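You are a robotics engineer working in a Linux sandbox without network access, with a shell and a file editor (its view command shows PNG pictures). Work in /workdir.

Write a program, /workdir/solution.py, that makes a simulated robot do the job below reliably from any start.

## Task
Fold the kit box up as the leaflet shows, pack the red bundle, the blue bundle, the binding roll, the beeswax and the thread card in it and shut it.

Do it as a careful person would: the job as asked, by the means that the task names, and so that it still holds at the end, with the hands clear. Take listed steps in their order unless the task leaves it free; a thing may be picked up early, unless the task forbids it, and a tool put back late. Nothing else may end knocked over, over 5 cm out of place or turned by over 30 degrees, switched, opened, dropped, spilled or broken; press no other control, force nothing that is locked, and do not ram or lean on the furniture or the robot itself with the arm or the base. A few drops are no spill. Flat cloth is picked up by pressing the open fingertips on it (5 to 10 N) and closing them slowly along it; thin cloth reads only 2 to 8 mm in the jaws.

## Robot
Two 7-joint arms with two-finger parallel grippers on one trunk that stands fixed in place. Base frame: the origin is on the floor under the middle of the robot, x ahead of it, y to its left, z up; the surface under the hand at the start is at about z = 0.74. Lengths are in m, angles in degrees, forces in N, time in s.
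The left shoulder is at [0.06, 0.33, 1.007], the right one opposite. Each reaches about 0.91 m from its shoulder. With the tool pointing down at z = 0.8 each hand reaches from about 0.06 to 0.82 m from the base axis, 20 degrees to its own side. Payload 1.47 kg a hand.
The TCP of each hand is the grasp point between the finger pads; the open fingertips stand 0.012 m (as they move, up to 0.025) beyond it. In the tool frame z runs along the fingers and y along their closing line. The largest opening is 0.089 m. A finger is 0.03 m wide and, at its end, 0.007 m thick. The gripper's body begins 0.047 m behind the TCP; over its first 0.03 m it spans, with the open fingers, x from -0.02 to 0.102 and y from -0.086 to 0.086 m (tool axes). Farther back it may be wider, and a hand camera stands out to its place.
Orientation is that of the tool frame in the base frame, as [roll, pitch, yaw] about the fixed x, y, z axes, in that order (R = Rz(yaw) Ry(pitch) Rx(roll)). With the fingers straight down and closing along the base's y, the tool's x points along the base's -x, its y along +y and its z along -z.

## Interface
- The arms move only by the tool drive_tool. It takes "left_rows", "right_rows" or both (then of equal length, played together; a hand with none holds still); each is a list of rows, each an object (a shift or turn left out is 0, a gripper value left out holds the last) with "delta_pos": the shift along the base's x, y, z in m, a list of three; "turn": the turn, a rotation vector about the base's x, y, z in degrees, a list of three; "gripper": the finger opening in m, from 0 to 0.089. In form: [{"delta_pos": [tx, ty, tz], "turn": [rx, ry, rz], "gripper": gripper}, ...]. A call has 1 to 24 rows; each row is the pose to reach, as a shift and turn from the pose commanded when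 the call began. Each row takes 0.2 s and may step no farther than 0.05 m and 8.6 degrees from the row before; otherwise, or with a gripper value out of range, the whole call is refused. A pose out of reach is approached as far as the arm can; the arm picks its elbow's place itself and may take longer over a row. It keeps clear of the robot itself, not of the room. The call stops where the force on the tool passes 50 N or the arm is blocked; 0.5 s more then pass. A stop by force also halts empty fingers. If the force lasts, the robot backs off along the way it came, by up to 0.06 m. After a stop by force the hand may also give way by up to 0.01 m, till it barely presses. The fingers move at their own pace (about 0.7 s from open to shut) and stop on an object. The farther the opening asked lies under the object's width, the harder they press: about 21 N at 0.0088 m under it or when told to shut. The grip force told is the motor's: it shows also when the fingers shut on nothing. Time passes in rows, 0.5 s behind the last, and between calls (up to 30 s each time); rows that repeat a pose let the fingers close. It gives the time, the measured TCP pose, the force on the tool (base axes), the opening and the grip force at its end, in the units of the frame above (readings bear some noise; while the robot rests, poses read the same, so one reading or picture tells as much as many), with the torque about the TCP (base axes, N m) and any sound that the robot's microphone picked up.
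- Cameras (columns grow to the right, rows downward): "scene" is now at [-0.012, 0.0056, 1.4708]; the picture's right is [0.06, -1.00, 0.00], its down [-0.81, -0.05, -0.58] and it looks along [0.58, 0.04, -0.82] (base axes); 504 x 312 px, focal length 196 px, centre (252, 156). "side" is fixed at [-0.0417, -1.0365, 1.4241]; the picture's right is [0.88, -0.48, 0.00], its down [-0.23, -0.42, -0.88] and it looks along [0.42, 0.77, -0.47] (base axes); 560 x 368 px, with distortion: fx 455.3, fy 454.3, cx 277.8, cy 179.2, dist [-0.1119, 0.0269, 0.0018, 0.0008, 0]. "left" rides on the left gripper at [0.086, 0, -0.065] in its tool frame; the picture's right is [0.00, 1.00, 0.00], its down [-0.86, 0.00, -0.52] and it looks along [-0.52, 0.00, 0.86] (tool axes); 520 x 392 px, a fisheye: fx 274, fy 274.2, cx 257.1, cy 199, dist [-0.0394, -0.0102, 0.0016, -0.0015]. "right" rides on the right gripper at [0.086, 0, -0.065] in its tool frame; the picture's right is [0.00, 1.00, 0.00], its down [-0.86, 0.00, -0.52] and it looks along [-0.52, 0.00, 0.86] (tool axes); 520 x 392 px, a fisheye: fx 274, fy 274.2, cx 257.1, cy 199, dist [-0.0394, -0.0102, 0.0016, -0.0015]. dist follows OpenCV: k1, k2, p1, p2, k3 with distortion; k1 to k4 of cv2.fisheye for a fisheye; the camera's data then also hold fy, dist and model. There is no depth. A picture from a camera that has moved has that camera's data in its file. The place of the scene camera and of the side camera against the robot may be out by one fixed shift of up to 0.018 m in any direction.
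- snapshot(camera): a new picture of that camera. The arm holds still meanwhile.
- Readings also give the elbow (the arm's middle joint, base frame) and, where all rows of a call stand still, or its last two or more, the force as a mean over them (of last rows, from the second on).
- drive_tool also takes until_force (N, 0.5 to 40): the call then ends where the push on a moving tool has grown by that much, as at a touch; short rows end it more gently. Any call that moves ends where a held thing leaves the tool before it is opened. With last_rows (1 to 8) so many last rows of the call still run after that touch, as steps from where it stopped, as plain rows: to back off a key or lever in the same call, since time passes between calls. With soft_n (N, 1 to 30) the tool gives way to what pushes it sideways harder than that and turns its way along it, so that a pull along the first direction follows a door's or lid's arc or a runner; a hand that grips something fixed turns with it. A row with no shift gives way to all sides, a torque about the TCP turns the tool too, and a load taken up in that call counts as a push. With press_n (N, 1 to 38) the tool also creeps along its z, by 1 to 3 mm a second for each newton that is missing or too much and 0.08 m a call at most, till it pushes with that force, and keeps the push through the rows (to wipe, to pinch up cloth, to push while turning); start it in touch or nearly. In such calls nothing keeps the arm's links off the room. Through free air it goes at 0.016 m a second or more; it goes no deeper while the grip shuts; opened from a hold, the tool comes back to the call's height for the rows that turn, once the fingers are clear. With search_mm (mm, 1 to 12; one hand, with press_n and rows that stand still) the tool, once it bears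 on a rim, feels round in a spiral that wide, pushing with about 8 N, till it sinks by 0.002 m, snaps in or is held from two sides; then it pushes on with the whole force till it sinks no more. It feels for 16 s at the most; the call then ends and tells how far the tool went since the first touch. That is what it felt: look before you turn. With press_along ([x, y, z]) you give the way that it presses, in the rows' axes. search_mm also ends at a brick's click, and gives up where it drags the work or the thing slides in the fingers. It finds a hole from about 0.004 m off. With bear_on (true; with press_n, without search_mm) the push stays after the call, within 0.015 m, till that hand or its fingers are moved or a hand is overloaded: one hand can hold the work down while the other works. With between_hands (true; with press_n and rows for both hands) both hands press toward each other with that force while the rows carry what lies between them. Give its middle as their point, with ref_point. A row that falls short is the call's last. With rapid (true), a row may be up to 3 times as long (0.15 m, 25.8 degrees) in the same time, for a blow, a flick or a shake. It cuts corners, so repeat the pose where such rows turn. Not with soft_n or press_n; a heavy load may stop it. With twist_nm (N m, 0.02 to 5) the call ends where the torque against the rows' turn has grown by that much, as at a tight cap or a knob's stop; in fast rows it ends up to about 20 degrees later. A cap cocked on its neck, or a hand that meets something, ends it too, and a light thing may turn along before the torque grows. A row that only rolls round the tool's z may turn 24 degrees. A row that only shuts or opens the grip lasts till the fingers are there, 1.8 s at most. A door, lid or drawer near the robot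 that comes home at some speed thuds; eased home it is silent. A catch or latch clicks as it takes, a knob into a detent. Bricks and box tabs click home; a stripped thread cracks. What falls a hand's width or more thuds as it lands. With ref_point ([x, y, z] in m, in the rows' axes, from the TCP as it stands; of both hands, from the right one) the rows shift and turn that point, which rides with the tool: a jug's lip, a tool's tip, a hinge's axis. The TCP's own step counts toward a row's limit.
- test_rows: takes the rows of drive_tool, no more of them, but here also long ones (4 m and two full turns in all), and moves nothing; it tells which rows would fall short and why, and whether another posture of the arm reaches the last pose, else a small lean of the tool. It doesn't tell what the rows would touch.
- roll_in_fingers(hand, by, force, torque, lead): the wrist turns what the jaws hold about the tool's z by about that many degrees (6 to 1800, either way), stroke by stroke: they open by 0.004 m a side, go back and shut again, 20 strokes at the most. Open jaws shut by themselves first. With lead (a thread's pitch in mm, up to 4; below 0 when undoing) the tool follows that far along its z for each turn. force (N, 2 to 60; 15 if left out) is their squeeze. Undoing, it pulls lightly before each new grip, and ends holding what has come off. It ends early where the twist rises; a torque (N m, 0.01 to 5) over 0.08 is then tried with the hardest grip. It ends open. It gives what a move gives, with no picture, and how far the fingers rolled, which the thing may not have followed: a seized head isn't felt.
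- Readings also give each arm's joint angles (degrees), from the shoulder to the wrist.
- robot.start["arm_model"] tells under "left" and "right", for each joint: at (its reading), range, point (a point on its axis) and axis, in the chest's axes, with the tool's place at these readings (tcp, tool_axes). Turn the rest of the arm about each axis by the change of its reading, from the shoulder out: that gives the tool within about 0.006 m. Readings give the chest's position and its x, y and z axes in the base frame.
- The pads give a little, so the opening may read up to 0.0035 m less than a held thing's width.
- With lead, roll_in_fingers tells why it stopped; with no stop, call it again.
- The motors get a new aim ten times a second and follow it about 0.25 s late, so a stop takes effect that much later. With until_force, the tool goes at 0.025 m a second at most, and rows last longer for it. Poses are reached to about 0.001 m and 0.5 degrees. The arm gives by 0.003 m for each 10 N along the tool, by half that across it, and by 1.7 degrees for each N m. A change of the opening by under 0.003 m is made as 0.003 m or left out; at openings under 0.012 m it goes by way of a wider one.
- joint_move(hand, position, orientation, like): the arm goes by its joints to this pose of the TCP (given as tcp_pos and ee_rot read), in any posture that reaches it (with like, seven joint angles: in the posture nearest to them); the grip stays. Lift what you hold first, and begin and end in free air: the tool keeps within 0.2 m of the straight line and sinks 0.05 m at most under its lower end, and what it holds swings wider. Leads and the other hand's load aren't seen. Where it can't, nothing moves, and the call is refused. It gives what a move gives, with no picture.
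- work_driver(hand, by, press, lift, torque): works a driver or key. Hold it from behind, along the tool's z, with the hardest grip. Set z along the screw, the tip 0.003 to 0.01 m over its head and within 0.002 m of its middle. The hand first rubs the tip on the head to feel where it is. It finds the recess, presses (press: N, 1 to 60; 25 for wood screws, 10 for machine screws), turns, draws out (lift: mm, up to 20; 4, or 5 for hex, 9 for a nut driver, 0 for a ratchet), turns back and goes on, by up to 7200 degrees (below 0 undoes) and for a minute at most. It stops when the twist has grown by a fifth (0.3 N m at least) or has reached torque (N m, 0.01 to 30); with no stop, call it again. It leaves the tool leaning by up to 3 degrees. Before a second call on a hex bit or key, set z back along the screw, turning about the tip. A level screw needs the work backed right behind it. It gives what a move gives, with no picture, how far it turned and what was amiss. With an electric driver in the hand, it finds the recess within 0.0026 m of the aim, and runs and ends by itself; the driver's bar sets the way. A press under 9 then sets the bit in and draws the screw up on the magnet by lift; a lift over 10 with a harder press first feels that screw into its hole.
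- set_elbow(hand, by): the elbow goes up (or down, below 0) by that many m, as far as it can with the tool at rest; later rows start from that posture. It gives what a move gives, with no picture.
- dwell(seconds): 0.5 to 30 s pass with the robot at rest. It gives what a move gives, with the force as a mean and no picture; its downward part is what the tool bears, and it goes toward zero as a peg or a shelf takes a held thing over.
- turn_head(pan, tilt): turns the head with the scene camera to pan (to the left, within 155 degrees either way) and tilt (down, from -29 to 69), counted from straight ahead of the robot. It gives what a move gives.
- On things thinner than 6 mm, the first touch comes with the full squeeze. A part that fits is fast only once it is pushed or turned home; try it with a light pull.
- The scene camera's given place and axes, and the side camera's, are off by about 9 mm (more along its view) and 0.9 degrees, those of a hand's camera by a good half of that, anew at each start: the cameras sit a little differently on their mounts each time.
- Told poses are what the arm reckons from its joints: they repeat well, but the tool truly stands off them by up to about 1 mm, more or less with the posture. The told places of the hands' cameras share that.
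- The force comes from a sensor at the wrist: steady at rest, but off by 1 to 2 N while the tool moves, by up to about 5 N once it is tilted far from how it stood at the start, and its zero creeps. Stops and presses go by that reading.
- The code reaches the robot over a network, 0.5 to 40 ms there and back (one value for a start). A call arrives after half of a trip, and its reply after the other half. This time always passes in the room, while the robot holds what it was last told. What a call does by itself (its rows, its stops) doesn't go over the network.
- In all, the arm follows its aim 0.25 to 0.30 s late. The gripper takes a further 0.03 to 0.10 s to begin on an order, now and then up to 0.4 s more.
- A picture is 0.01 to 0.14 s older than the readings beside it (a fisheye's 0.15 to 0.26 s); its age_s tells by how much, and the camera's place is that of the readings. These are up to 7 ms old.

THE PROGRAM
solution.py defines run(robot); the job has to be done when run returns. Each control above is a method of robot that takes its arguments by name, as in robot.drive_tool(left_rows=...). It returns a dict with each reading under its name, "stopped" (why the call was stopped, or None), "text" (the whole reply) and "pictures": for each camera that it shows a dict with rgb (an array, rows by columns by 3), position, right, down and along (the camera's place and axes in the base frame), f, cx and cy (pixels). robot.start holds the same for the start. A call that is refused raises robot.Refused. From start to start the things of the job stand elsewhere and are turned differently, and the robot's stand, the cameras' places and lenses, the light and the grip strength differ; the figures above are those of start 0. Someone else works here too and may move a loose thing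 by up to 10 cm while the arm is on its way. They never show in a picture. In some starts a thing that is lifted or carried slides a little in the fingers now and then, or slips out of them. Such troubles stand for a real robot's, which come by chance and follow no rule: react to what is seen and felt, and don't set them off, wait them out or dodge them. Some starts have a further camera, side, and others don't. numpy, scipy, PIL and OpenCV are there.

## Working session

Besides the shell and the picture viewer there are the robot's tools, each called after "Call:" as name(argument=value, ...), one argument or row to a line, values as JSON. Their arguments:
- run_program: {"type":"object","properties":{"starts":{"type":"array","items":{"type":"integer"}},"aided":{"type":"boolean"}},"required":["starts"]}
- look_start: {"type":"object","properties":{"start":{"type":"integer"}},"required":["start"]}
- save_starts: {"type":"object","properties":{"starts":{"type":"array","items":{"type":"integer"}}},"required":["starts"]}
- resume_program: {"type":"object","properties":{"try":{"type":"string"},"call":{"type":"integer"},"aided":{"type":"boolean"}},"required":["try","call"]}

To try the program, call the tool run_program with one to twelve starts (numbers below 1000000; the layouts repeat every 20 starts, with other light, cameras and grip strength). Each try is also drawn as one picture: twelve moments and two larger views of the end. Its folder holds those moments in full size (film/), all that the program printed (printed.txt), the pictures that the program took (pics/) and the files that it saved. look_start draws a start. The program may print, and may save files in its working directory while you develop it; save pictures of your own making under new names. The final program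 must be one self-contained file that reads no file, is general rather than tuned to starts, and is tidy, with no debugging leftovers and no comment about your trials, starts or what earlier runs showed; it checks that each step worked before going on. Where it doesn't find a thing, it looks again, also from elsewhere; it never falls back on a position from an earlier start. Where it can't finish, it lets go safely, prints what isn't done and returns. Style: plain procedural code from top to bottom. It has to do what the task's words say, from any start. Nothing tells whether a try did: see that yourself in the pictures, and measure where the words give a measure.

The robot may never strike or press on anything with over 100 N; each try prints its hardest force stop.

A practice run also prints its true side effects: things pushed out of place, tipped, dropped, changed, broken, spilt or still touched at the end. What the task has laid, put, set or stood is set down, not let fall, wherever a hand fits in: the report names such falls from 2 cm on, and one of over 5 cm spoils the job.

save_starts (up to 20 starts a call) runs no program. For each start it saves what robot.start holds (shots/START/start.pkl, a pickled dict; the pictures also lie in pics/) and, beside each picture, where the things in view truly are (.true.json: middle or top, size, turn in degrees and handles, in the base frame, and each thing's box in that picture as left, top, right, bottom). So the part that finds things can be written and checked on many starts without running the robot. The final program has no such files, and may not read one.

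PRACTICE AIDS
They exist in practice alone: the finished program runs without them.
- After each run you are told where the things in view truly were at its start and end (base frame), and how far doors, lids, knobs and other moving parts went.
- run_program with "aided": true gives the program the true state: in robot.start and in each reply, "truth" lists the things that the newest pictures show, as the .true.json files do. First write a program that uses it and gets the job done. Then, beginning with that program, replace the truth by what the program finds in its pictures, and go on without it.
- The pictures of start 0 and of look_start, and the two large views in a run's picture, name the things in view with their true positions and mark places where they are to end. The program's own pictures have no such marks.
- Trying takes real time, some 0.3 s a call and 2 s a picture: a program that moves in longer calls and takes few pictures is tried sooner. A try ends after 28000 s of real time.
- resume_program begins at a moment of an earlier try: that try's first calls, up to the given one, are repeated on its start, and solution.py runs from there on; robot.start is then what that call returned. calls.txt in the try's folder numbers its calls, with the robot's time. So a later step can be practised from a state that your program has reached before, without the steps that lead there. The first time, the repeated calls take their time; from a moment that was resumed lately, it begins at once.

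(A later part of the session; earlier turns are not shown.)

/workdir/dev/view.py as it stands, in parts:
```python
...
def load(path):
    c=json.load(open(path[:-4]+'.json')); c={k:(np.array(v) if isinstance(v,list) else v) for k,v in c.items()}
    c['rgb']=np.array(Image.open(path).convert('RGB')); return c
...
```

```bash
cd /workdir; cat dev/src/10_motion.py
```

```text
import math
from types import SimpleNamespace

import cv2
import numpy as np
from scipy.ndimage import map_coordinates
from scipy.optimize import least_squares
from scipy.spatial.transform import Rotation

HANDS = ("left", "right")
SHOULDER = {"left": np.array([0.06, 0.33]), "right": np.array([0.06, -0.33])}
WIDE = 0.089            # largest opening of the fingers
FINGER = 0.007          # thickness of a fingertip
UP = np.array([0.0, 0.0, 1.0])

# What is known of the robot and the box; filled in by run().
rig = SimpleNamespace()
box = SimpleNamespace()


class GiveUp(Exception):
    """A step did not work and cannot be put right."""


# ---------------------------------------------------------------- small maths

def vec(*values):
    return np.array(values, float)


def sin(degrees):
    return np.sin(np.radians(degrees))


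def cos(degrees):
    return np.cos(np.radians(degrees))


def wrap(degrees, period=360.0):
    return (degrees + period / 2) % period - period / 2


def heading(direction):
    return math.degrees(math.atan2(direction[1], direction[0]))


def toward(degrees):
    return vec(cos(degrees), sin(degrees))


def turned(rotation_vector):
    return Rotation.from_rotvec(rotation_vector, degrees=True).as_matrix()


def turn_of(matrix):
    return Rotation.from_matrix(matrix).as_rotvec(degrees=True)


# ---------------------------------------------------------------- moving the hands
# A hand's pose is seven numbers: the point midway between the fingertips' ends (x, y, z),
# the heading of its camera side, the lean of the hand's top toward x and y, and the opening.

def finger_reach(opening):
    """How far the fingertips stand beyond the TCP."""
    return math.sqrt(0.055 ** 2 - ((opening - 0.018) / 2) ** 2) - 0.0296


def tool_frame(pose):
    axes = turned([-pose[5], pose[4], 0]) @ turned([0, 0, pose[3]]) @ np.diag([1.0, -1.0, -1.0])
    return pose[:3] - axes[:, 2] * finger_reach(pose[6]), axes


def unwound(hand, pose):
    """The same pose with its heading counted within the wrist's range."""
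    pose = np.array(pose, float)
    outward = heading(pose[:2] - SHOULDER[hand])
    pose[3] = outward + wrap(pose[3] - outward)
    return pose


def measured(hand):
    """The hand's pose by the latest readings."""
    axes = Rotation.from_euler("xyz", rig.reading[hand + "_ee_rot"], degrees=True).as_matrix()
    tilt = math.degrees(math.acos(min(1.0, -axes[2, 2])))
    lean = tilt * toward(heading(-axes[:, 2]))
    bearing = heading(turned([lean[1], -lean[0], 0]) @ axes[:, 0])
    opening = rig.goal[hand][6]
    tip = np.array(rig.reading[hand + "_tcp_pos"]) + axes[:, 2] * finger_reach(opening)
    return np.r_[tip, rig.goal[hand][3] + wrap(bearing - rig.goal[hand][3]), lean, opening]


def force(hand):
    """The force on the hand, less what it read when it was last free."""
    reading = rig.reading.get(hand + "_mean force", rig.reading[hand + "_force"])
    return np.array(reading) - rig.tare[hand]


def tare(hand):
    wait(0.5)
    rig.tare[hand] = rig.tare[hand] + force(hand)


def wait(seconds):
    rig.reading = rig.robot.dwell(seconds=seconds)


def play(ways, **options):
    """Play a list of poses for one hand or both, one a row. Returns why it stopped short, or None."""
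    for first in range(0, max(map(len, ways.values())), 24):
        rows = {}
        for hand, way in ways.items():
            p0, r0 = tool_frame(rig.goal[hand])
            rows[hand + "_rows"] = batch = []
            for pose in way[first:first + 24]:
                p1, r1 = tool_frame(pose)
                batch.append({"delta_pos": (p1 - p0).tolist(), "turn": turn_of(r1 @ r0.T).tolist()})
                if pose[6] != rig.goal[hand][6]:
                    batch[-1]["gripper"] = float(np.clip(pose[6], 0, WIDE))
                rig.goal[hand] = pose
        rig.reading = rig.robot.drive_tool(**rows, **options)
        why = rig.reading["stopped"] or ("out of reach" if "out of reach" in rig.reading["text"] else None)
        if why or "press_n" in options:
            for hand in ways:
                rig.goal[hand] = measured(hand)
        if why:
            dev_why(why)
            return why
    return None


def stepped(last, poses, step=0.04, spin=8.0):
    """The poses, with as many put in between as the rows' limits ask for."""
    way = []
    for pose in poses:
        swing = abs(pose[3] - last[3]) + np.linalg.norm(pose[4:6] - last[4:6])
        span = max(np.linalg.norm(tool_frame(pose)[0] - tool_frame(last)[0]), np.linalg.norm(pose[:3] - last[:3]))
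        count = max(1, math.ceil(max(span / step, swing / spin) - 1e-6))
        way += [last + (pose - last) * k / count for k in range(1, count)] + [pose]
        last = pose
    return way


def follow(hand, poses, step=0.04, **options):
    """Take the hand through the poses. Returns why it stopped short, or None."""
    return play({hand: stepped(rig.goal[hand], poses, step)}, **options)


def move_both(poses):
    """Take each hand to its pose, both at once."""
    ways = {hand: stepped(rig.goal[hand], [unwound(hand, pose)]) for hand, pose in poses.items()}
    count = max(map(len, ways.values()))
    why = play({hand: way + way[-1:] * (count - len(way)) for hand, way in ways.items()})
    if why:
        raise GiveUp(f"the hands stopped short ({why})")


def shift(hand, by, **options):
    return follow(hand, [rig.goal[hand] + np.r_[by, 0, 0, 0, 0]], **options)


def move(hand, poses, **options):
    """Like follow, for motions that must not stop short."""
    why = follow(hand, [unwound(hand, pose) for pose in poses], **options)
    if why:
        raise GiveUp(f"the {hand} hand stopped short ({why})")


def at_height(pose, height):
    return np.r_[pose[:2], box.table + height, pose[3:]]


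def raise_elbow(hand):
    """Bring the elbow back up if it has swung in toward the other arm."""
    way = rig.goal[hand][:2] - SHOULDER[hand]
    elbow = np.array(rig.reading[hand + "_elbow"][:2]) - SHOULDER[hand]
    inward = (way[0] * elbow[1] - way[1] * elbow[0]) / np.linalg.norm(way) * (1 if hand == "right" else -1)
    if inward > 0.03:
        rig.reading = rig.robot.set_elbow(hand=hand, by=0.15)


def travel(hand, pose, height=0.11):
    """Go up to a clear height above the table, across, and down to the pose."""
    here = rig.goal[hand]
    way = [at_height(here, height)] if here[2] < box.table + height else []
    move(hand, way + [at_height(pose, max(height, pose[2] - box.table))])
    raise_elbow(hand)
    rig.goal[hand] = measured(hand)
    move(hand, [pose])
    rig.goal[hand] = measured(hand)


def touch_down(hand, depth, push=3.0):
    """Lower the hand until it touches something. Returns whether it did."""
    tare(hand)
    start = rig.goal[hand]
    touched = shift(hand, -depth * UP, until_force=push)
    rig.goal[hand] = np.r_[start[:2], rig.goal[hand][2], start[3:]]
    return bool(touched)


def bear_down(hand, push):
    """Press straight down with this force and keep pressing."""
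    ease = np.zeros(3)
    for _ in range(3):
        pose = rig.goal[hand] + np.r_[ease, 0, 0, 0, 0]
        follow(hand, [pose] * 5, press_n=push, press_along=[0, 0, -1], bear_on=True)
        ease = force(hand) * vec(0.0003, 0.0003, 0)
        if np.linalg.norm(ease) < 0.0008 and force(hand)[2] > 0.8 * push:
            return


# ---------------------------------------------------------------- the box's own frame
# u runs away from the robot along the front crease, v toward the front wall, and heights count
# from the table. With the lid on the left the frame is a mirror image and the hands change roles.

def box_axes():
    return np.c_[toward(box.turn), box.mirror * toward(box.turn + 90)]


def at(place, bearing, lean=(0, 0), opening=0.0):
    """A hand's pose, given in the box's frame."""
    axes = box_axes()
    return np.r_[box.middle + axes @ place[:2], box.table + place[2],
                 box.turn + box.mirror * bearing, axes @ lean, opening]


def in_base(direction):
    return np.r_[box_axes() @ direction[:2], direction[2] if len(direction) > 2 else 0.0]
```

```bash
cd /workdir; cat dev/src/30_fold.py; cat dev/src/80_dev.py; cat dev/t.py; cat dev/build.sh dev/p.sh
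```

```text
# ---------------------------------------------------------------- folding
BOARD = 0.003


def hold(hand, place, bearing, lean, push=32.0, opening=0.0):
    """Pin the card to the table with the fingertips."""
    travel(hand, at(np.r_[place, 0.009], bearing, lean, opening))
    tare(hand)
    bear_down(hand, push)


def let_go(hand, height=0.11):
    if follow(hand, [at_height(rig.goal[hand], height)]):
        move(hand, [at_height(rig.goal[hand], height)])


def edge_pose(edge, out, bearing, lean, opening=0.0):
    """The pose that has the leading edge of the fingertips at `edge`, the hand leaning along `out`."""
    half = FINGER + opening / 2
    return at(edge + half * np.r_[cos(lean) * out, -sin(lean)], bearing, lean * out, opening)


def on_panel(hinge, out, radius, angle, proud=0.0):
    """A point of a panel that lay along `out` and is folded by `angle`, `proud` of its middle plane on the outer side."""
    return np.r_[hinge + out * (radius * cos(angle) + proud * sin(angle)),
                 BOARD / 2 + radius * sin(angle) - proud * cos(angle)]


def pry_up(hand, hinge, out, length, bearing, push=18.0, top=60):
    """Raise a flat panel by pressing on its cut edge and carrying that edge along its arc."""
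    inward = -in_base(out)
    press = dict(press_n=push, press_along=inward.tolist())

    def arc(angles, start=0):
        return [rig.goal[hand] + np.r_[length * (inward * (cos(start) - cos(a)) + UP * (sin(a) - sin(start))), 0, 0, 0, 0]
                for a in angles]
    travel(hand, edge_pose(np.r_[hinge + out * (length + 0.006), 0.008], out, bearing, -2))
    if not touch_down(hand, 0.016):
        raise GiveUp("found no table beside the card")
    shift(hand, 0.002 * inward - 0.002 * UP)
    for _ in range(6):
        felt = force(hand)
        dev_log("preload", hand)
        if -felt @ inward > 0.88 * push and 0.5 < felt[2] < 6.0:
            break
        nudge = inward * np.clip((push + felt @ inward) * 0.0003, 0, 0.004) + UP * np.clip((felt[2] - 3.5) * 0.0003, -0.001, 0.0015)
        play({hand: [rig.goal[hand] + np.r_[nudge * min(1, k / 3), 0, 0, 0, 0] for k in range(1, 7)]}, **press)
    play({hand: arc(np.linspace(0, 32, 17)[1:])}, **press)
    dev_log("lifted", hand); dev_log("   other", HANDS[hand == "left"]); dev_angles(hand)
    angle = math.degrees(math.asin(np.clip((rig.goal[hand][2] - box.table) / length, 0, 1)))
    way = arc(np.linspace(angle, top, 7)[1:], angle)
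    move(hand, way)
    dev_log("pried", hand); dev_angles(hand)
    raised = np.linalg.norm(force(hand)) > 4.0
    move(hand, [way[k] - np.r_[inward * gap, 0, 0, 0, 0] for k, gap in ((4, 0.005), (2, 0.012), (0, 0.02))])
    rig.goal[hand] = measured(hand)
    return raised


def overfold(hand, hinge, out, length, bearing, angle, seconds=8.0):
    """Push a half-raised panel over to `angle` and hold it there, so that it springs back to upright."""
    def pose(a):
        overlap = 0.007 * np.clip((a - 30) / 40, 0, 1)
        edge = on_panel(hinge, out, length - overlap, a, BOARD / 2) - UP * (0.007 - overlap)
        return edge_pose(edge, out, bearing, np.interp(a, (30, 110), (2, 20)))
    first = pose(18)
    first[2] = max(first[2], box.table + 0.004)
    outside = first + np.r_[in_base(out) * 0.008, 0, 0, 0, 0]
    move(hand, [np.r_[outside[:2], rig.goal[hand][2], outside[3:]], outside])
    tare(hand)
    move(hand, [first] + [pose(a) for a in np.linspace(30, angle, 20)])
    wait(seconds)
    dev_log("overfolded", hand); dev_angles(hand)
    folded = np.linalg.norm(force(hand)) > 2.0
    move(hand, [pose(a) for a in np.linspace(angle, 95, 5)] + [pose(95) + np.r_[in_base(out) * 0.015 + 0.02 * UP, 0, 0, 0, 0]])
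    return folded


def own_side(hand):
    """+1 for the hand on the front wall's side of the box, -1 for the other."""
    return 1 if hand == box.front_hand else -1


def drag_blank(middle, turn):
    """Slide the flat blank to a new place with the fingertips of both hands."""
    spots = {box.front_hand: vec(0, 0.17, 0.009), box.lid_hand: vec(0, -0.26, 0.009)}
    for hand, spot in spots.items():
        travel(hand, at(spot, -90 * own_side(hand), opening=0.06))
        tare(hand)
    play({hand: [rig.goal[hand]] * 6 for hand in spots}, press_n=10)
    for hand in spots: dev_log("drag", hand)
    start, now = np.r_[box.middle, box.turn], np.r_[middle, turn]
    count = math.ceil((np.linalg.norm(middle - box.middle) + 0.005 * abs(turn - box.turn)) / 0.006) + 1
    ways = {hand: [] for hand in spots}
    for place in np.linspace(start, now, count + 1)[1:]:
        box.middle, box.turn = place[:2], place[2]
        for hand, spot in spots.items():
            ways[hand].append(at_height(at(spot, -90 * own_side(hand), opening=0.06), rig.goal[hand][2] - box.table))
    play(ways, press_n=10)
    for hand in spots: dev_log("dragged", hand)
    play({hand: [at_height(rig.goal[hand], height) for height in (0.02, 0.05, 0.08, 0.11)] for hand in spots})


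def fold_side(pusher, holder, side):
    out, hinge = vec(side, 0), vec(side * 0.0915, 0)
    bearing = {box.front_hand: -90, box.lid_hand: 90}
    own = own_side(holder)
    hold(holder, vec(-side * 0.028, own * 0.012), bearing[holder], vec(-14 * side, 16 * own))
    dev_locate()
    pry_up(pusher, hinge, out, 0.0485, bearing[pusher])
    dev_locate()
    overfold(pusher, hinge, out, 0.0485, bearing[pusher], 156)
    dev_angles(pusher)


def fold_ear(hand, side, end, bearing, angle=155):
    """Sweep an ear in round its hinge at the side wall's end."""
    hinge = vec(side * 0.093, end * 0.0932)

    def pose(a, gap=0.0):
        along, inward = vec(-side * sin(a), end * cos(a)), vec(-side * cos(a), -end * sin(a))
        half = 0.015 * abs(inward @ toward(bearing)) + FINGER * abs(inward @ toward(bearing + 90))
        return at(np.r_[hinge + 0.038 * along - inward * (half + BOARD / 2 + gap), 0.012], bearing, -10 * inward)
    travel(hand, pose(-25, 0.008))
    tare(hand)
    move(hand, [pose(a) for a in np.linspace(-15, angle, 18)])
    wait(5)
    dev_log("ear", hand); dev_angles(hand)
    move(hand, [pose(angle - 20), at_height(pose(angle - 50), 0.03), at_height(pose(angle - 70), 0.06)])


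def roll_front():
    hand, holder = box.front_hand, box.lid_hand
    out, hinge = vec(0, 1), vec(0, 0.0966)
    hold(holder, vec(0, -0.05), 90, (0, -20)); dev_locate()
    pry_up(hand, vec(0, 0.148), out, 0.05, 0, top=65)
    dev_angles(hand)


def roll_front2():
    hand, holder = box.front_hand, box.lid_hand
    out, hinge = vec(0, 1), vec(0, 0.0966)
    dev_locate()
    lean, opening = 25, 0.042

    def pushing(v, z, gap=opening):
        return edge_pose(vec(0.04, v, z), out, 0, lean, gap)

    def raising(a):
        bend, reach, drop = (np.interp(a, (0, 15, 40), values) for values in ((31, 50, 52), (0.0467, 0.043, 0.037), (0.011, 0.007, 0)))
        top = on_panel(hinge, out, 0.0547, a)
        return pushing(top[1] + reach * cos(a + bend), top[2] + reach * sin(a + bend) - drop, np.interp(a, (25, 80), (0, opening)))
    way = [raising(a) for a in (0, 2, 4, 7, 10, 15, *np.linspace(20, 90, 12))]
    outside = way[0] + np.r_[in_base(out) * 0.015, 0, 0, 0, 0]
    move(hand, [np.r_[outside[:2], box.table + 0.04, outside[3:]], outside])
    tare(hand)
    move(hand, way)
    dev_log('up', hand); dev_angles(hand)
    move(hand, [pushing(0.0966 - 0.040 * sin(a) + 0.0015 * cos(a), 0.0495 + 0.040 * cos(a) + 0.0015 * sin(a)) for a in np.linspace(55, 90, 5)])

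    def squeezing(a):
        tilt = lean * (1 - a / 90)
        inner = vec(0.0899 - 0.030 * cos(a) - 0.0015 * sin(a), 0.0515 - 0.030 * sin(a) + 0.0015 * cos(a))
        gap = (0.0985 - inner[0]) / cos(tilt)
        return at(np.r_[0.04, inner + gap / 2 * vec(cos(tilt), -sin(tilt))], 0, (0, tilt), gap)
    move(hand, [squeezing(a) for a in np.linspace(3, 90, 24)])
    last = squeezing(90); last[6] = 0.0
    move(hand, [last] * 3)
    dev_log('squeezed', hand); dev_angles(hand)
    slack = at(vec(0.04, 0.0985 - 0.015, 0.022), 0, opening=0.03)
    move(hand, [last + (slack - last) * k / 4 for k in range(1, 5)])
    dev_log('slack', hand); dev_angles(hand)
    travel(holder, at(vec(-0.06, 0.093, 0.064), 90, (-28, 0)), 0.075)
    dev_log('above', holder)
    tare(holder)
    for push in (10, 20, 28):
        ease = (force(holder) - in_base(vec(0, 3))) * vec(0.0003, 0.0003, 0)
        play({holder: [rig.goal[holder] + np.r_[ease, 0, 0, 0, 0]] * 8}, press_n=push, press_along=in_base(vec(-0.1, -0.3, -1)).tolist(), bear_on=True)
        dev_log('press', holder); dev_log('', hand); dev_angles(hand)
    for k in range(1, 5):
        move(hand, [slack + (last - slack) * k / 4] * 2)
        dev_log('shut', hand); dev_log('', holder); dev_angles(hand)
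    move(hand, [last] * 4)
    dev_log('shut', hand); dev_angles(hand, holder); print(rig.reading['text'][-400:])
    last[6] = 0.03
    move(hand, [last] * 4); dev_log('open', hand); dev_angles(hand)
    let_go(holder); dev_angles(hand, holder)
    let_go(hand); dev_angles(hand, holder)


def fold_wing(side, angle):
    pusher, holder = box.lid_hand, box.front_hand
    out, hinge = vec(side, 0), vec(side * 0.087, -0.24)
    hold(holder, vec(-side * 0.028, -0.228), -90, vec(-14 * side, 16))
    dev_locate()
    pry_up(pusher, hinge, out, 0.0385, 90)
    dev_locate()
    overfold(pusher, hinge, out, 0.0385, 90, angle)
    dev_angles(pusher)


def fold_flap(angle):
    pusher, holder = box.lid_hand, box.front_hand
    out, hinge = vec(0, -1), vec(0, -0.3276)
    hold(holder, vec(0, -0.19), -90, vec(0, 20))
    dev_locate()
    pry_up(pusher, hinge, out, 0.0385, 0)
    dev_locate()
    overfold(pusher, hinge, out, 0.0385, 0, angle)
    dev_angles(pusher)


def raise_back():
    hand, holder = box.lid_hand, box.front_hand
    out, hinge = vec(0, -1), vec(0, -0.0966)
    travel(hand, at(vec(0, -0.36, 0.12), 0, opening=0.05))
    hold(holder, vec(0, 0.03), 0, vec(0, 12), 15)
    dev_locate()

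    def gripping(a, opening=0.0):
        lean = min(a * 0.6, 35)
        corner = on_panel(hinge, out, 0.231, a)
        return at(corner + 0.012 * vec(0, sin(lean), cos(lean)), 0, (0, lean), opening)
    travel(hand, at(vec(0, -0.333, 0.0135), 0, opening=0.05))
    tare(hand)
    move(hand, [gripping(0, 0.02)] + [gripping(0)] * 5)
    dev_log('grip', hand); dev_angles(hand)
    for span in ((2, 20), (22, 50), (53, 75), (78, 91)):
        move(hand, [gripping(a) for a in np.arange(span[0], span[1] + 1, 3)])
        dev_log('raise', hand); dev_angles('scene')
    wait(8)
    move(hand, [gripping(a) for a in np.arange(88, 53, -3)])
    dev_log('back', hand); dev_angles('scene')
    move(hand, [gripping(55, 0.05)] * 4)
    shift(hand, 0.06 * in_base(vec(0, sin(33), cos(33))))
    dev_angles('scene', hand)


def shut_lid():
    hand, tucker = box.lid_hand, box.front_hand
    out, hinge = vec(0, -1), vec(0, -0.0966)
    lean, opening = 35, 0.07

    def on_lid(a, radius):
        root = on_panel(hinge, out, 0.048, min(a, 90))
        return on_panel(root[:2], out, radius, a, BOARD / 2) + UP * (root[2] - BOARD / 2)

    def pushing(a):
        slope = max(a, 90 - lean)
        inset = np.interp(a, (125, 160), (0.02, 0.118))
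        tilt = lean - max(0, a - 160)
        gap = np.interp(a, (90, 120), (0, opening))
        contact = on_lid(a, 0.183) + inset * vec(0, cos(slope), -sin(slope))
        return edge_pose(contact + FINGER * vec(0, cos(tilt), sin(tilt)) * np.clip((a - 135) / 20, 0, 1), out, 0, tilt, gap)

    def tucking(a, bend, radius=0.02):
        root = on_lid(a, 0.183) + vec(0, sin(a), cos(a)) * BOARD / 2
        return edge_pose(on_panel(root[:2], out, radius, a + bend, BOARD / 2) + UP * (root[2] - BOARD / 2), -out, 0, 25)
    let_go(tucker)
    travel(tucker, edge_pose(vec(0, 0.085, 0.066), -out, 0, 30))
    tare(tucker)
    play({tucker: [rig.goal[tucker]] * 10}, press_n=15, press_along=in_base(vec(0, -0.15, -1)).tolist(), bear_on=True)
    dev_log('guide', tucker)
    first = pushing(20)
    travel(hand, first + np.r_[in_base(out) * 0.02, 0, 0, 0, 0], 0.25)
    dev_locate(); tare(hand)
    move(hand, [pushing(a) for a in np.arange(20, 139, 3)])
    dev_log('shut', hand); dev_angles('scene', tucker)
    move(tucker, [rig.goal[tucker] + np.r_[in_base(vec(0, 0.006, 0.015)), 0, 0, 0, 0], edge_pose(vec(0, 0.15, 0.08), -out, 0, 25)])
    for span in ((139, 149), (150, 160)):
        move(hand, [pushing(a) for a in np.arange(span[0], span[1] + 1, 2)])
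        dev_log('shut %d' % span[1], hand); dev_angles('scene', tucker, hand)
    move(tucker, [tucking(160, 35) + np.r_[in_base(vec(0, 0.01, 0.01)), 0, 0, 0, 0]]); tare(tucker)
    for span in ((35, 70), (75, 90), (95, 115)):
        move(tucker, [tucking(160, b) for b in np.arange(span[0], span[1] + 1, 5)])
        dev_log('tuck %d' % span[1], tucker); dev_log('   ', hand); dev_angles('scene', tucker, hand)
    for span in ((161, 166), (167, 172)):
        angles = np.arange(span[0], span[1] + 1, 1)
        play({tucker: [tucking(a, 115 - (a - 160) * 0.5) for a in angles], hand: [pushing(a) for a in angles]})
        dev_log('down %d' % span[1], tucker); dev_log('   ', hand); dev_angles('scene', tucker, hand)
    move(tucker, [rig.goal[tucker] + np.r_[in_base(vec(0, 0.03, 0.005)), 0, 0, 0, 0], rig.goal[tucker] + np.r_[in_base(vec(0, 0.06, 0.05)), 0, 0, 0, 0]])
    dev_angles('scene', tucker, hand)
    for span in ((173, 178), (179, 184)):
        move(hand, [pushing(a) for a in np.arange(span[0], span[1] + 1, 1)])
        dev_log('shut %d' % span[1], hand); dev_angles('scene', tucker, hand)
    wait(10)
    move(hand, [rig.goal[hand] + np.r_[in_base(vec(0, -0.008, 0.004)), 0, 0, 0, 0]])
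    let_go(hand, 0.15); dev_angles('scene', tucker, hand)
    wait(10); dev_angles('scene', tucker, hand)


np.set_printoptions(precision=4, suppress=True, linewidth=200)
TRUTH = {}; HIDE = []
FLAT = {'front wall': (0, 0.1208), 'wall top': (0, 0.1482), 'inner wall': (0, 0.1751), 'back wall': (0, -0.1208), 'lid': (0, -0.2362), 'lid flap': (0, -0.3474)}
def dev_truth(reply):
    now = {t['name']: t for t in reply.get('truth') or []}
    TRUTH.update(now); return now
def dev_log(tag, hand):
    p = measured(hand); A = box_axes(); f = force(hand)
    print(f"  {tag} t={rig.reading['time']} {hand} tip", np.round(np.r_[A.T @ (p[:2] - box.middle), p[2] - box.table] * 1000, 1), 'F', np.round(np.r_[A.T @ f[:2], f[2]], 1), rig.reading[hand + '_gripper_width'], dev_sound())
def dev_sound():
    return ' '.join(l for l in rig.reading['text'].split('\n') if any(w in l for w in ('sound', 'click', 'thud', 'heard')))
def dev_angles(*cams):
    now = {}
    for c in cams or ('scene',): now.update(dev_truth(rig.robot.snapshot(camera=c)))
    b = TRUTH.get('kit box')
    if b: print('    ', b['centre'], b['yaw'], b['tilt'], {n[8:].replace('left', 'L').replace('right', 'R'): v['now'] for n, v in now.items() if 'now' in v and abs(v['now']) > 0.3 and n.startswith('kit') and not any(w in n for w in HIDE)})
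def dev_locate(reply=None):
    now = dev_truth(reply or rig.robot.snapshot(camera='scene'))
    if 'kit box' not in now: now = dev_truth(rig.robot.snapshot(camera='side'))
    b = TRUTH['kit box']; box.middle = vec(*b['centre'][:2]); box.table = 0.74
    box.mirror = 1 if abs(b['yaw']) > 90 else -1
    box.turn = wrap(b['yaw'] + (180 if box.mirror > 0 else 0))
    box.front_hand, box.lid_hand = HANDS[::box.mirror]
    ax = [v['axis'] for n, v in now.items() if 'axis' in v and any(n == 'kit box ' + k for k in FLAT)]
    far = [(vec(*now['kit box ' + k]['centre'][:2]) - box.middle, v[1]) for k, v in FLAT.items() if 'kit box ' + k in now]
    if far:
        d = sum(p * (p @ box_axes()[:, 1]) for p, w in far); t = wrap(heading(d) - 90 * box.mirror)
        if abs(wrap(t - box.turn)) < 1.0: box.turn += np.clip(wrap(t - box.turn), -0.5, 0.5)
def dev_start(robot):
    rig.robot, rig.reading = robot, robot.start
    rig.tare = {h: np.zeros(3) for h in HANDS}; rig.goal = {}
    for h in HANDS:
        w = robot.start[h + '_gripper_width']
        rig.goal[h] = vec(0, 0, 0, 0, 0, 0, WIDE if w > 0.088 else 0.0 if w < 0.001 else w)
        p = unwound(h, measured(h)); j7 = robot.start[h + '_joint angles'][6]
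        rel = p[3] - heading(p[:2] - SHOULDER[h]); want = j7 if h == 'left' else -j7
        p[3] += 360 * round((want - rel) / 360)
        rig.goal[h] = p
    dev_locate()
def dev_why(why):
    if 'as much as was asked' not in why:
        print('   !!', rig.reading['time'], why[:100], [l for l in rig.reading['text'].split('\n') if 'out of reach' in l])
def dev_test(poses, say=''):
    rows = {}
    for hand, pose in poses.items():
        p0, r0 = tool_frame(rig.goal[hand]); p1, r1 = tool_frame(unwound(hand, pose))
        rows[hand + '_rows'] = [dict(delta_pos=(p1-p0).tolist(), turn=turn_of(r1@r0.T).tolist())]
    t = rig.robot.test_rows(**rows)['text']
    import re
    print(say, 'OK' if 'every row' in t else re.findall(r'\(row 1: (.*?); (short by [\d.]+)', t) or t[:200])
import pickle
def run(robot):
    dev_start(robot)
    print({h: np.round(rig.goal[h], 2) for h in HANDS})
    data = []
    def snap(tag, hands=HANDS):
        wait(0.6)
        for h in hands:
            r = robot.snapshot(camera=h); dev_truth(r)
            data.append(dict(tag=tag, hand=h, view=r['pictures'][h], pose=measured(h), truth=r['truth']))
    S = {'left': 1, 'right': -1}
    try:
        move_both({h: np.r_[0.42, 0.07 + 0.3 * S[h], 1.02, rig.goal[h][3], 0, 0, 0] for h in HANDS})
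        move_both({h: vec(0.50, 0.07 + 0.45 * S[h], 1.0, -90 * S[h], 0, -8 * S[h], 0) for h in HANDS}); snap('survey')
        move_both({h: vec(0.50, 0.07 + 0.17 * S[h], 1.0, -90 * S[h], 0, 8 * S[h], 0) for h in HANDS}); snap('survey')
        c = box.middle + box_axes() @ vec(0, -0.083); ax = toward(box.turn + 90)
        for b, z in ((-90, 0.87), (0, 0.91), (80, 0.87)):
            move_both({h: np.r_[c + 0.16 * S[h] * ax, z, b * S[h], 0, 4 * S[h], 0] for h in HANDS}); snap('calib')
            print([rig.reading[h + '_elbow'] for h in HANDS])
        move_both({h: np.r_[c + 0.17 * S[h] * ax, 0.76, 0, 0, 0, 0] for h in HANDS})
        for h in HANDS:
            touch_down(h, 0.03); print('touch', h, rig.goal[h][2], force(h))
        move_both({h: at_height(rig.goal[h], 0.16) for h in HANDS})
        move_both({h: vec(0.42, 0.07 + 0.33 * S[h], 0.92, 0, 0, 0, 0) for h in HANDS})
        for n in ('red bundle', 'blue bundle', 'binding roll', 'beeswax', 'thread card'):
            if n not in TRUTH: print('unseen', n); continue
            t = vec(*TRUTH[n]['centre'][:2]); h = 'left' if t[1] > 0.15 else 'right'
            d = t - SHOULDER[h]; r = np.linalg.norm(d); over = max(0, r - 0.68)
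            move(h, [np.r_[t - d / r * over, 0.90, heading(d), -d / r * math.degrees(math.atan2(over, 0.16)), 0]])
            snap(n, [h])
    finally:
        pickle.dump(dict(data=data, truth=TRUTH), open('data.pkl', 'wb'))
#!/bin/bash
cd /workdir; cat dev/src/[1-8]*.py ${1:-dev/t.py} > solution.py; python3 -m py_compile solution.py
#!/bin/bash
cat $(ls -d /workdir/runs/* | tail -1)/printed.txt | cut -c1-${2:-220} | head -${1:-100}
```

```bash
cd /workdir; cat dev/fit0.py; cat dev/view.py; cat dev/base.py | head -60; ls runs/038_start20 runs/038_start20/pics; cat runs/038_start20/printed.txt
```

```text
import sys; sys.path.insert(0,'/workdir/dev')
from base import *; from view import *
from scipy.optimize import least_squares
from scipy.ndimage import map_coordinates
fs=sorted(glob.glob('/workdir/runs/003_start10/pics/0[0-9][0-9]_*t.png'))[:12]
cams=[load(f) for f in fs]; hand=[0 if 'left' in f else 1 for f in fs]
# half outline (x>=0), as vertices
H=np.array([(0.034,-0.198),(0.035,-0.2008),(0.066,-0.2008),(0.067,-0.198),(0.087,-0.198),(0.0893,-0.146),(0.0935,-0.146),(0.0935,-0.095),(0.0958,-0.095),(0.0958,-0.1544),(0.128,-0.1544),(0.138,-0.135),(0.138,-0.0945),(0.140,-0.0945),(0.140,0.0945),(0.138,0.0945),(0.138,0.13),(0.128,0.149),(0.0945,0.149),(0.0945,0.095),(0.0915,0.095),(0.0915,0.1455),(0.087,0.1455),(0.087,0.151),(0.098,0.155),(0.109,0.164),(0.119,0.177),(0.1255,0.19),(0.1255,0.305),(0.087,0.32),(0.087,0.326),(0.083,0.326),(0.071,0.366)])
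def corr(cam,q):
    A=np.stack([cam['right'],cam['down'],cam['along']],1); A2=A@rotv(q[3:6])
    return dict(cam,position=cam['position']+A@q[:3]*1e-3,right=A2[:,0],down=A2[:,1],along=A2[:,2])
def pts(H):
    O=np.r_[H,H[::-1]*[-1,1]]; out=[]
    for a,b in zip(O,np.roll(O,-1,0)):
        L=np.linalg.norm(b-a); t=(b-a)/L
        if L<0.012 or (0.09<abs(a[0])<0.097 and abs(t[1])>0.99): continue
        for s in np.arange(0.003,L-0.002,0.004): out.append(np.r_[a+t*s,t[1],-t[0]])
    return np.array(out)
def world(q,xy,z): return V(q[0],q[1],0.74)+np.c_[xy,np.full(len(xy),z)]@Rz(q[2]).T
q=np.r_[0.456,0.128,-178,np.zeros(12)]
E=pts(H)
for it,rng in enumerate((14,8,4,3)):
    obs=[]
    for i,c0 in enumerate(cams):
        c=corr(c0,q[3+6*hand[i]:9+6*hand[i]])
        im=cv2.GaussianBlur(c['rgb'].astype(np.float32),(0,0),0.7); G=im[...,0]-im[...,2]
        nw=np.c_[E[:,2:],0*E[:,0]]@Rz(q[2]).T
        z=np.where(np.sum((c['position']-world(q,E[:,:2],0))*nw,1)>0,0.0,0.003)
        X=world(q,E[:,:2],0)+z[:,None]*V(0,0,1)
        u=project(c,X); tt=project(c,X+np.cross(V(0,0,1),nw)*1e-3)-u; n=np.c_[tt[:,1],-tt[:,0]]; n/=np.linalg.norm(n,axis=1)[:,None]
        n*=np.sign(np.sum(n*(project(c,X+nw*1e-3)-u),1))[:,None]
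        ok=(u[:,0]>15)&(u[:,0]<505)&(u[:,1]>15)&(u[:,1]<245)&(np.hypot(u[:,0]-257,u[:,1]-199)<245)
        s=np.arange(-rng-2,rng+2.01,0.25); S2=u[:,None]+s[None,:,None]*n[:,None]
        pr=map_coordinates(G,[S2[...,1],S2[...,0]],order=1); d=pr[:,:-8]-pr[:,8:]; k=d.argmax(1); ss=s[4:-4][k]
        ok&=d.max(1)>25
        obs.append((i,E[ok,:2],z[ok],(u+ss[:,None]*n)[ok],n[ok]))
    def res(q):
        return np.concatenate([np.sum((project(corr(cams[i],q[3+6*hand[i]:9+6*hand[i]]),world(q,e,0)+z[:,None]*V(0,0,1))-u)*n,1) for i,e,z,u,n in obs]+[(q[:2]-[0.456,0.128])*1e4,q[3:]/np.tile([5,5,5,.5,.5,.5],2)])
    r=least_squares(res,q,loss='soft_l1',x_scale=np.r_[1e-3,1e-3,.1,np.tile([1,1,1,.1,.1,.1],2)]); q=r.x; print(q,np.median(np.abs(r.fun)))
xs=np.arange(-0.16,0.16,0.00025);ys=np.arange(-0.22,0.39,0.00025)
X,Y=np.meshgrid(xs,ys,indexing='ij');Pw=V(q[0],q[1],0.7425)+np.stack([X,Y,0*X],-1)@Rz(q[2]).T
best=np.full(X.shape,9.);out=np.zeros(X.shape+(3,),np.uint8)
for i,c0 in enumerate(cams):
    cam=corr(c0,q[3+6*hand[i]:9+6*hand[i]]);uv=project(cam,Pw).astype(np.float32)
    d=np.linalg.norm(Pw-cam['position'],axis=-1)+1.0*((uv[...,1]>240)|(uv[...,1]<2)|(np.hypot(uv[...,0]-257,uv[...,1]-199)>255))
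    im=cv2.remap(cam['rgb'],uv[...,0],uv[...,1],cv2.INTER_CUBIC)
    m=d<best;out[m]=im[m];best[m]=d[m]
O=np.r_[H,H[::-1]*[-1,1]]
for p in O: cv2.circle(out,(int((p[1]+0.22)/0.00025),int((p[0]+0.16)/0.00025)),2,(255,0,0),-1)
np.save('/workdir/dev/mosaic.npy',out)
a=out[640:1260,:1220];b=out[640:1260,1220:2440]
Image.fromarray(np.r_[a,b]).save('/workdir/pics/v.png')
import sys,glob,json,numpy as np,cv2
from PIL import Image, ImageDraw
def load(path):
    c=json.load(open(path[:-4]+'.json')); c={k:(np.array(v) if isinstance(v,list) else v) for k,v in c.items()}
    c['rgb']=np.array(Image.open(path).convert('RGB')); return c
def sheet(files,cols=3,scale=1.0,out='/workdir/pics/v.png',crop=None,rot=False):
    ims=[]
    for f in files:
        im=Image.open(f).convert('RGB')
        if crop: im=im.crop(crop)
        if rot: im=im.rotate(180)
        im=im.resize((int(im.width*scale),int(im.height*scale)),Image.LANCZOS)
        ImageDraw.Draw(im).text((3,3),f.split('/')[-1][:-4],fill=(255,255,0)); ims.append(im)
    w=max(i.width for i in ims);h=max(i.height for i in ims)
    W=Image.new('RGB',(w*min(cols,len(ims)),h*((len(ims)+cols-1)//cols)))
    for i,im in enumerate(ims): W.paste(im,((i%cols)*w,(i//cols)*h))
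    W.save(out)
if __name__=='__main__':
    import argparse
    a=argparse.ArgumentParser();a.add_argument('files',nargs='+');a.add_argument('-c',type=int,default=3);a.add_argument('-s',type=float,default=1);a.add_argument('--crop');a.add_argument('-o',default='/workdir/pics/v.png');a.add_argument('-r',action='store_true')
    a=a.parse_args(); sheet(a.files,a.c,a.s,a.o,tuple(map(int,a.crop.split(','))) if a.crop else None,a.r)
import numpy as np, cv2, pickle, time
from scipy.spatial.transform import Rotation as Rot
np.set_printoptions(precision=4,suppress=True,linewidth=200)
def rot_of(rpy): return Rot.from_euler('xyz', rpy, degrees=True).as_matrix()
def rotv(v): return Rot.from_rotvec(np.asarray(v,float), degrees=True).as_matrix()
def Rx(a): return rotv([a,0,0])
def Ry(a): return rotv([0,a,0])
def Rz(a): return rotv([0,0,a])
def V(*a): return np.array(a,float)
DOWN=rot_of([180,0,180])
class S: pass
def init(robot):
    S.robot=robot; S.last=robot.start; S.truth={}
    S.cmd={h:[np.array(robot.start[h+'_tcp_pos'],float),rot_of(robot.start[h+'_ee_rot'])] for h in ('left','right')}
    note(robot.start)
def note(r):
    if 'time' in r: S.last=r
    S.n=getattr(S,'n',0)+1
    tr=r.get('truth')
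    if tr:
        if isinstance(tr,dict): tr=tr.get('things',tr)
        for t in tr: S.truth[t['name']]=dict(t,time=S.n)
    return r
def sync(h): S.cmd[h]=[np.array(S.last[h+'_tcp_pos'],float),rot_of(S.last[h+'_ee_rot'])]
def drive(left=None,right=None,step=0.04,astep=8,**kw):
    """left/right: list of (p,R,grip)"""
    paths={h:w for h,w in (('left',left),('right',right)) if w}
    N=max(len(w) for w in paths.values())
    cur={h:(S.cmd[h][0],S.cmd[h][1]) for h in paths}
    rows={h:[] for h in paths}
    for i in range(N):
        n=1; seg={}
        for h,w in paths.items():
            p,R,g=w[min(i,len(w)-1)]
            p=cur[h][0] if p is None else np.asarray(p,float); R=cur[h][1] if R is None else R
            rv=Rot.from_matrix(R@cur[h][1].T).as_rotvec(degrees=True)
            n=max(n,int(np.ceil(max(np.linalg.norm(p-cur[h][0])/step,np.linalg.norm(rv)/astep)-1e-6)))
            seg[h]=(p,R,g,rv)
        for h,(p,R,g,rv) in seg.items():
            for k in range(1,n+1): rows[h].append((cur[h][0]+(p-cur[h][0])*k/n,rotv(rv*k/n)@cur[h][1],g))
            cur[h]=(p,R)
    n=len(next(iter(rows.values())))
    for a in range(0,n,24):
        args={}
        for h in rows:
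            L=[]
            for p,R,g in rows[h][a:a+24]:
                d={'delta_pos':[float(x) for x in p-S.cmd[h][0]],'turn':[float(x) for x in Rot.from_matrix(R@S.cmd[h][1].T).as_rotvec(degrees=True)]}
                if g is not None: d['gripper']=float(g)
                L.append(d)
            args[h+'_rows']=L
        r=note(S.robot.drive_tool(**args,**kw))
        bad=r['stopped'] or 'out of reach' in r['text']
        for h in rows:
            if bad or 'press_n' in kw or 'soft_n' in kw: sync(h)
            else: S.cmd[h]=list(rows[h][a:a+24][-1][:2])
        if bad:
            if not ('until_force' in kw and 'as much as was asked' in str(r['stopped'])): print('   !!',r['stopped'],[l for l in r['text'].split('\n') if 'reach' in l or 'short' in l])
            break
    return r
runs/038_start20:
calls.txt
data.pkl
film
film.png
pics
printed.txt
solution.py

runs/038_start20/pics:
000_left.json
000_left.png
000_right.json
000_right.png
000_scene.json
000_scene.png
000_side.json
000_side.png
001_scene.json
001_scene.png
009_left.json
009_left.png
010_right.json
010_right.png
014_left.json
014_left.png
015_right.json
015_right.png
018_left.json
018_left.png
019_right.json
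019_right.png
023_left.json
023_left.png
024_right.json
024_right.png
027_left.json
027_left.png
028_right.json
028_right.png
041_left.json
041_left.png
044_left.json
044_left.png
048_right.json
048_right.png
051_right.json
051_right.png
055_right.json
055_right.png
{'left': array([   0.43,    0.17,    1.02, -180.  ,   -0.  ,    0.  ,    0.09]), 'right': array([  0.44,  -0.14,   0.99, 180.2 ,  -0.1 ,   0.1 ,   0.09])}
[[0.0962, 0.3202, 1.3022], [0.067, -0.3802, 1.3001]]
[[0.08, 0.3208, 1.304], [0.039, -0.379, 1.3002]]
[[0.097, 0.3179, 1.302], [0.0421, -0.3499, 1.303]]
touch left 0.7424413601349978 [-0.45  0.19  1.27]
touch right 0.7421414352494341 [0.09 0.02 0.61]
```

```bash
cd /workdir; cat > dev/sheet.py <<'E'
import sys, pickle, numpy as np, cv2
d = pickle.load(open(sys.argv[1], 'rb'))['data']
sel = [int(a) for a in sys.argv[2].split(',')] if len(sys.argv) > 2 else range(len(d))
ims = []
for k in sel:
    im = d[k]['view']['rgb'].copy(); im = np.ascontiguousarray(im)
    cv2.putText(im, f"{k} {d[k]['tag']} {d[k]['hand']}", (5, 18), 0, 0.6, (255, 255, 0), 2); ims.append(im)
c = 4
while len(ims) % c: ims.append(ims[0] * 0)
m = np.vstack([np.hstack(ims[i:i + c]) for i in range(0, len(ims), c)])
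m = cv2.resize(m, None, fx=0.75, fy=0.75, interpolation=cv2.INTER_AREA)
cv2.imwrite('pics/v.png', m[..., ::-1])
E
python3 dev/sheet.py runs/038_start20/data.pkl; python3 -c "
import pickle
d=pickle.load(open('runs/038_start20/data.pkl','rb'))
v=d['data'][0]['view']; print({k:(x if k!='rgb' else x.shape) for k,x in v.items()})
for k,t in d['truth'].items(): print(t)
"
```

```text
{'position': array([0.4998, 0.4214, 1.0748]), 'right': array([-1.    , -0.    , -0.0025]), 'down': array([-0.0016,  0.7746,  0.6325]), 'along': array([ 0.002 ,  0.6325, -0.7746]), 'f': 274.0, 'cx': 257.1, 'cy': 199.0, 'fy': 274.2, 'dist': array([-0.0394, -0.0102,  0.0016, -0.0015]), 'model': 'fisheye', 'age_s': 0.225, 'rgb': (392, 520, 3)}
{'name': 'kit box', 'centre': [0.44, 0.138, 0.742], 'size': [0.183, 0.193, 0.003], 'yaw': 154.0, 'tilt': 0, 'foot_top_z': [0.74, 0.743]}
{'name': 'red bundle', 'centre': [0.43, 0.472, 0.749], 'size': [0.09, 0.048, 0.018], 'yaw': 112.0, 'tilt': 0, 'foot_top_z': [0.74, 0.758]}
{'name': 'kit box inside', 'top': [0.439, 0.137, 0.743], 'size': [0.156, 0.156], 'yaw': 154.0}
{'name': 'blue bundle', 'centre': [0.671, 0.326, 0.749], 'size': [0.09, 0.048, 0.018], 'yaw': -91.0, 'tilt': 0, 'foot_top_z': [0.74, 0.758]}
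{'name': 'binding roll', 'centre': [0.53, -0.173, 0.75], 'size': [0.048, 0.048, 0.02], 'yaw': -59.0, 'tilt': 0, 'foot_top_z': [0.74, 0.76]}
{'name': 'beeswax', 'centre': [0.395, -0.43, 0.749], 'size': [0.05, 0.043, 0.018], 'yaw': 24.0, 'tilt': 0, 'foot_top_z': [0.74, 0.758]}
{'name': 'thread card', 'centre': [0.744, -0.265, 0.748], 'size': [0.044, 0.056, 0.016], 'yaw': -120.0, 'tilt': 0, 'foot_top_z': [0.74, 0.756]}
{'name': 'kit box left lid wing', 'centre': [0.431, -0.123, 0.742], 'handles': [[0.438, -0.139, 0.742]], 'moves': 'turns', 'axis': [-0.43, -0.9, 0.0], 'pivot': [0.415, -0.112, 0.741], 'now': 0.0, 'shut_open': [90.0, 0.0]}
{'name': 'kit box lid', 'centre': [0.337, -0.074, 0.741], 'moves': 'turns', 'axis': [-0.9, 0.43, 0.0], 'pivot': [0.377, 0.008, 0.741], 'now': 0.0, 'shut_open': [90.0, 0.0]}
{'name': 'kit box left back ear', 'centre': [0.491, -0.02, 0.742], 'handles': [[0.474, -0.034, 0.742]], 'moves': 'turns', 'axis': [-0.9, 0.43, 0.0], 'pivot': [0.504, 0.004, 0.742], 'now': 0.0, 'shut_open': [90.0, 0.0]}
{'name': 'kit box right side', 'centre': [0.335, 0.189, 0.742], 'moves': 'turns', 'axis': [0.43, 0.9, 0.0], 'pivot': [0.357, 0.178, 0.742], 'now': 0.0, 'shut_open': [90.0, 0.0]}
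{'name': 'kit box front wall', 'centre': [0.492, 0.247, 0.742], 'moves': 'turns', 'axis': [0.9, -0.43, 0.0], 'pivot': [0.482, 0.225, 0.741], 'now': 0.0, 'shut_open': [90.0, 0.0]}
{'name': 'kit box lid flap', 'centre': [0.289, -0.174, 0.742], 'handles': [[0.283, -0.186, 0.742]], 'moves': 'turns', 'axis': [-0.9, 0.43, 0.0], 'pivot': [0.297, -0.157, 0.741], 'now': 0.0, 'shut_open': [90.0, 0.0]}
{'name': 'kit box wall top', 'centre': [0.504, 0.272, 0.742], 'moves': 'turns', 'axis': [0.9, -0.43, 0.0], 'pivot': [0.502, 0.268, 0.742], 'now': -0.0, 'shut_open': [90.0, 0.0]}
{'name': 'kit box right front ear', 'centre': [0.389, 0.299, 0.742], 'handles': [[0.403, 0.317, 0.742]], 'moves': 'turns', 'axis': [0.9, -0.43, 0.0], 'pivot': [0.375, 0.273, 0.742], 'now': 0.0, 'shut_open': [90.0, 0.0]}
{'name': 'kit box left side', 'centre': [0.544, 0.088, 0.742], 'moves': 'turns', 'axis': [-0.43, -0.9, 0.0], 'pivot': [0.522, 0.098, 0.742], 'now': 0.0, 'shut_open': [90.0, 0.0]}
{'name': 'kit box inner wall', 'centre': [0.516, 0.296, 0.742], 'handles': [[0.523, 0.31, 0.742]], 'moves': 'turns', 'axis': [0.9, -0.43, 0.0], 'pivot': [0.505, 0.275, 0.742], 'now': -0.0, 'shut_open': [90.0, 0.0]}
{'name': 'kit box left front ear', 'centre': [0.597, 0.198, 0.742], 'handles': [[0.598, 0.223, 0.742]], 'moves': 'turns', 'axis': [0.9, -0.43, 0.0], 'pivot': [0.585, 0.172, 0.742], 'now': 0.0, 'shut_open': [90.0, 0.0]}
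{'name': 'kit box right lid wing', 'centre': [0.24, -0.031, 0.741], 'handles': [[0.223, -0.036, 0.741]], 'moves': 'turns', 'axis': [0.43, 0.9, 0.0], 'pivot': [0.258, -0.037, 0.741], 'now': 0.0, 'shut_open': [90.0, 0.0]}
{'name': 'kit box leaflet', 'centre': [0.77, 0.034, 0.873], 'size': [0.42, 0.193, 0.265], 'yaw': -90.0, 'tilt': 0, 'foot_top_z': [0.74, 1.005]}
{'name': 'kit box back wall', 'centre': [0.387, 0.03, 0.742], 'moves': 'turns', 'axis': [-0.9, 0.43, 0.0], 'pivot': [0.398, 0.051, 0.742], 'now': -0.0, 'shut_open': [90.0, 0.0]}
```

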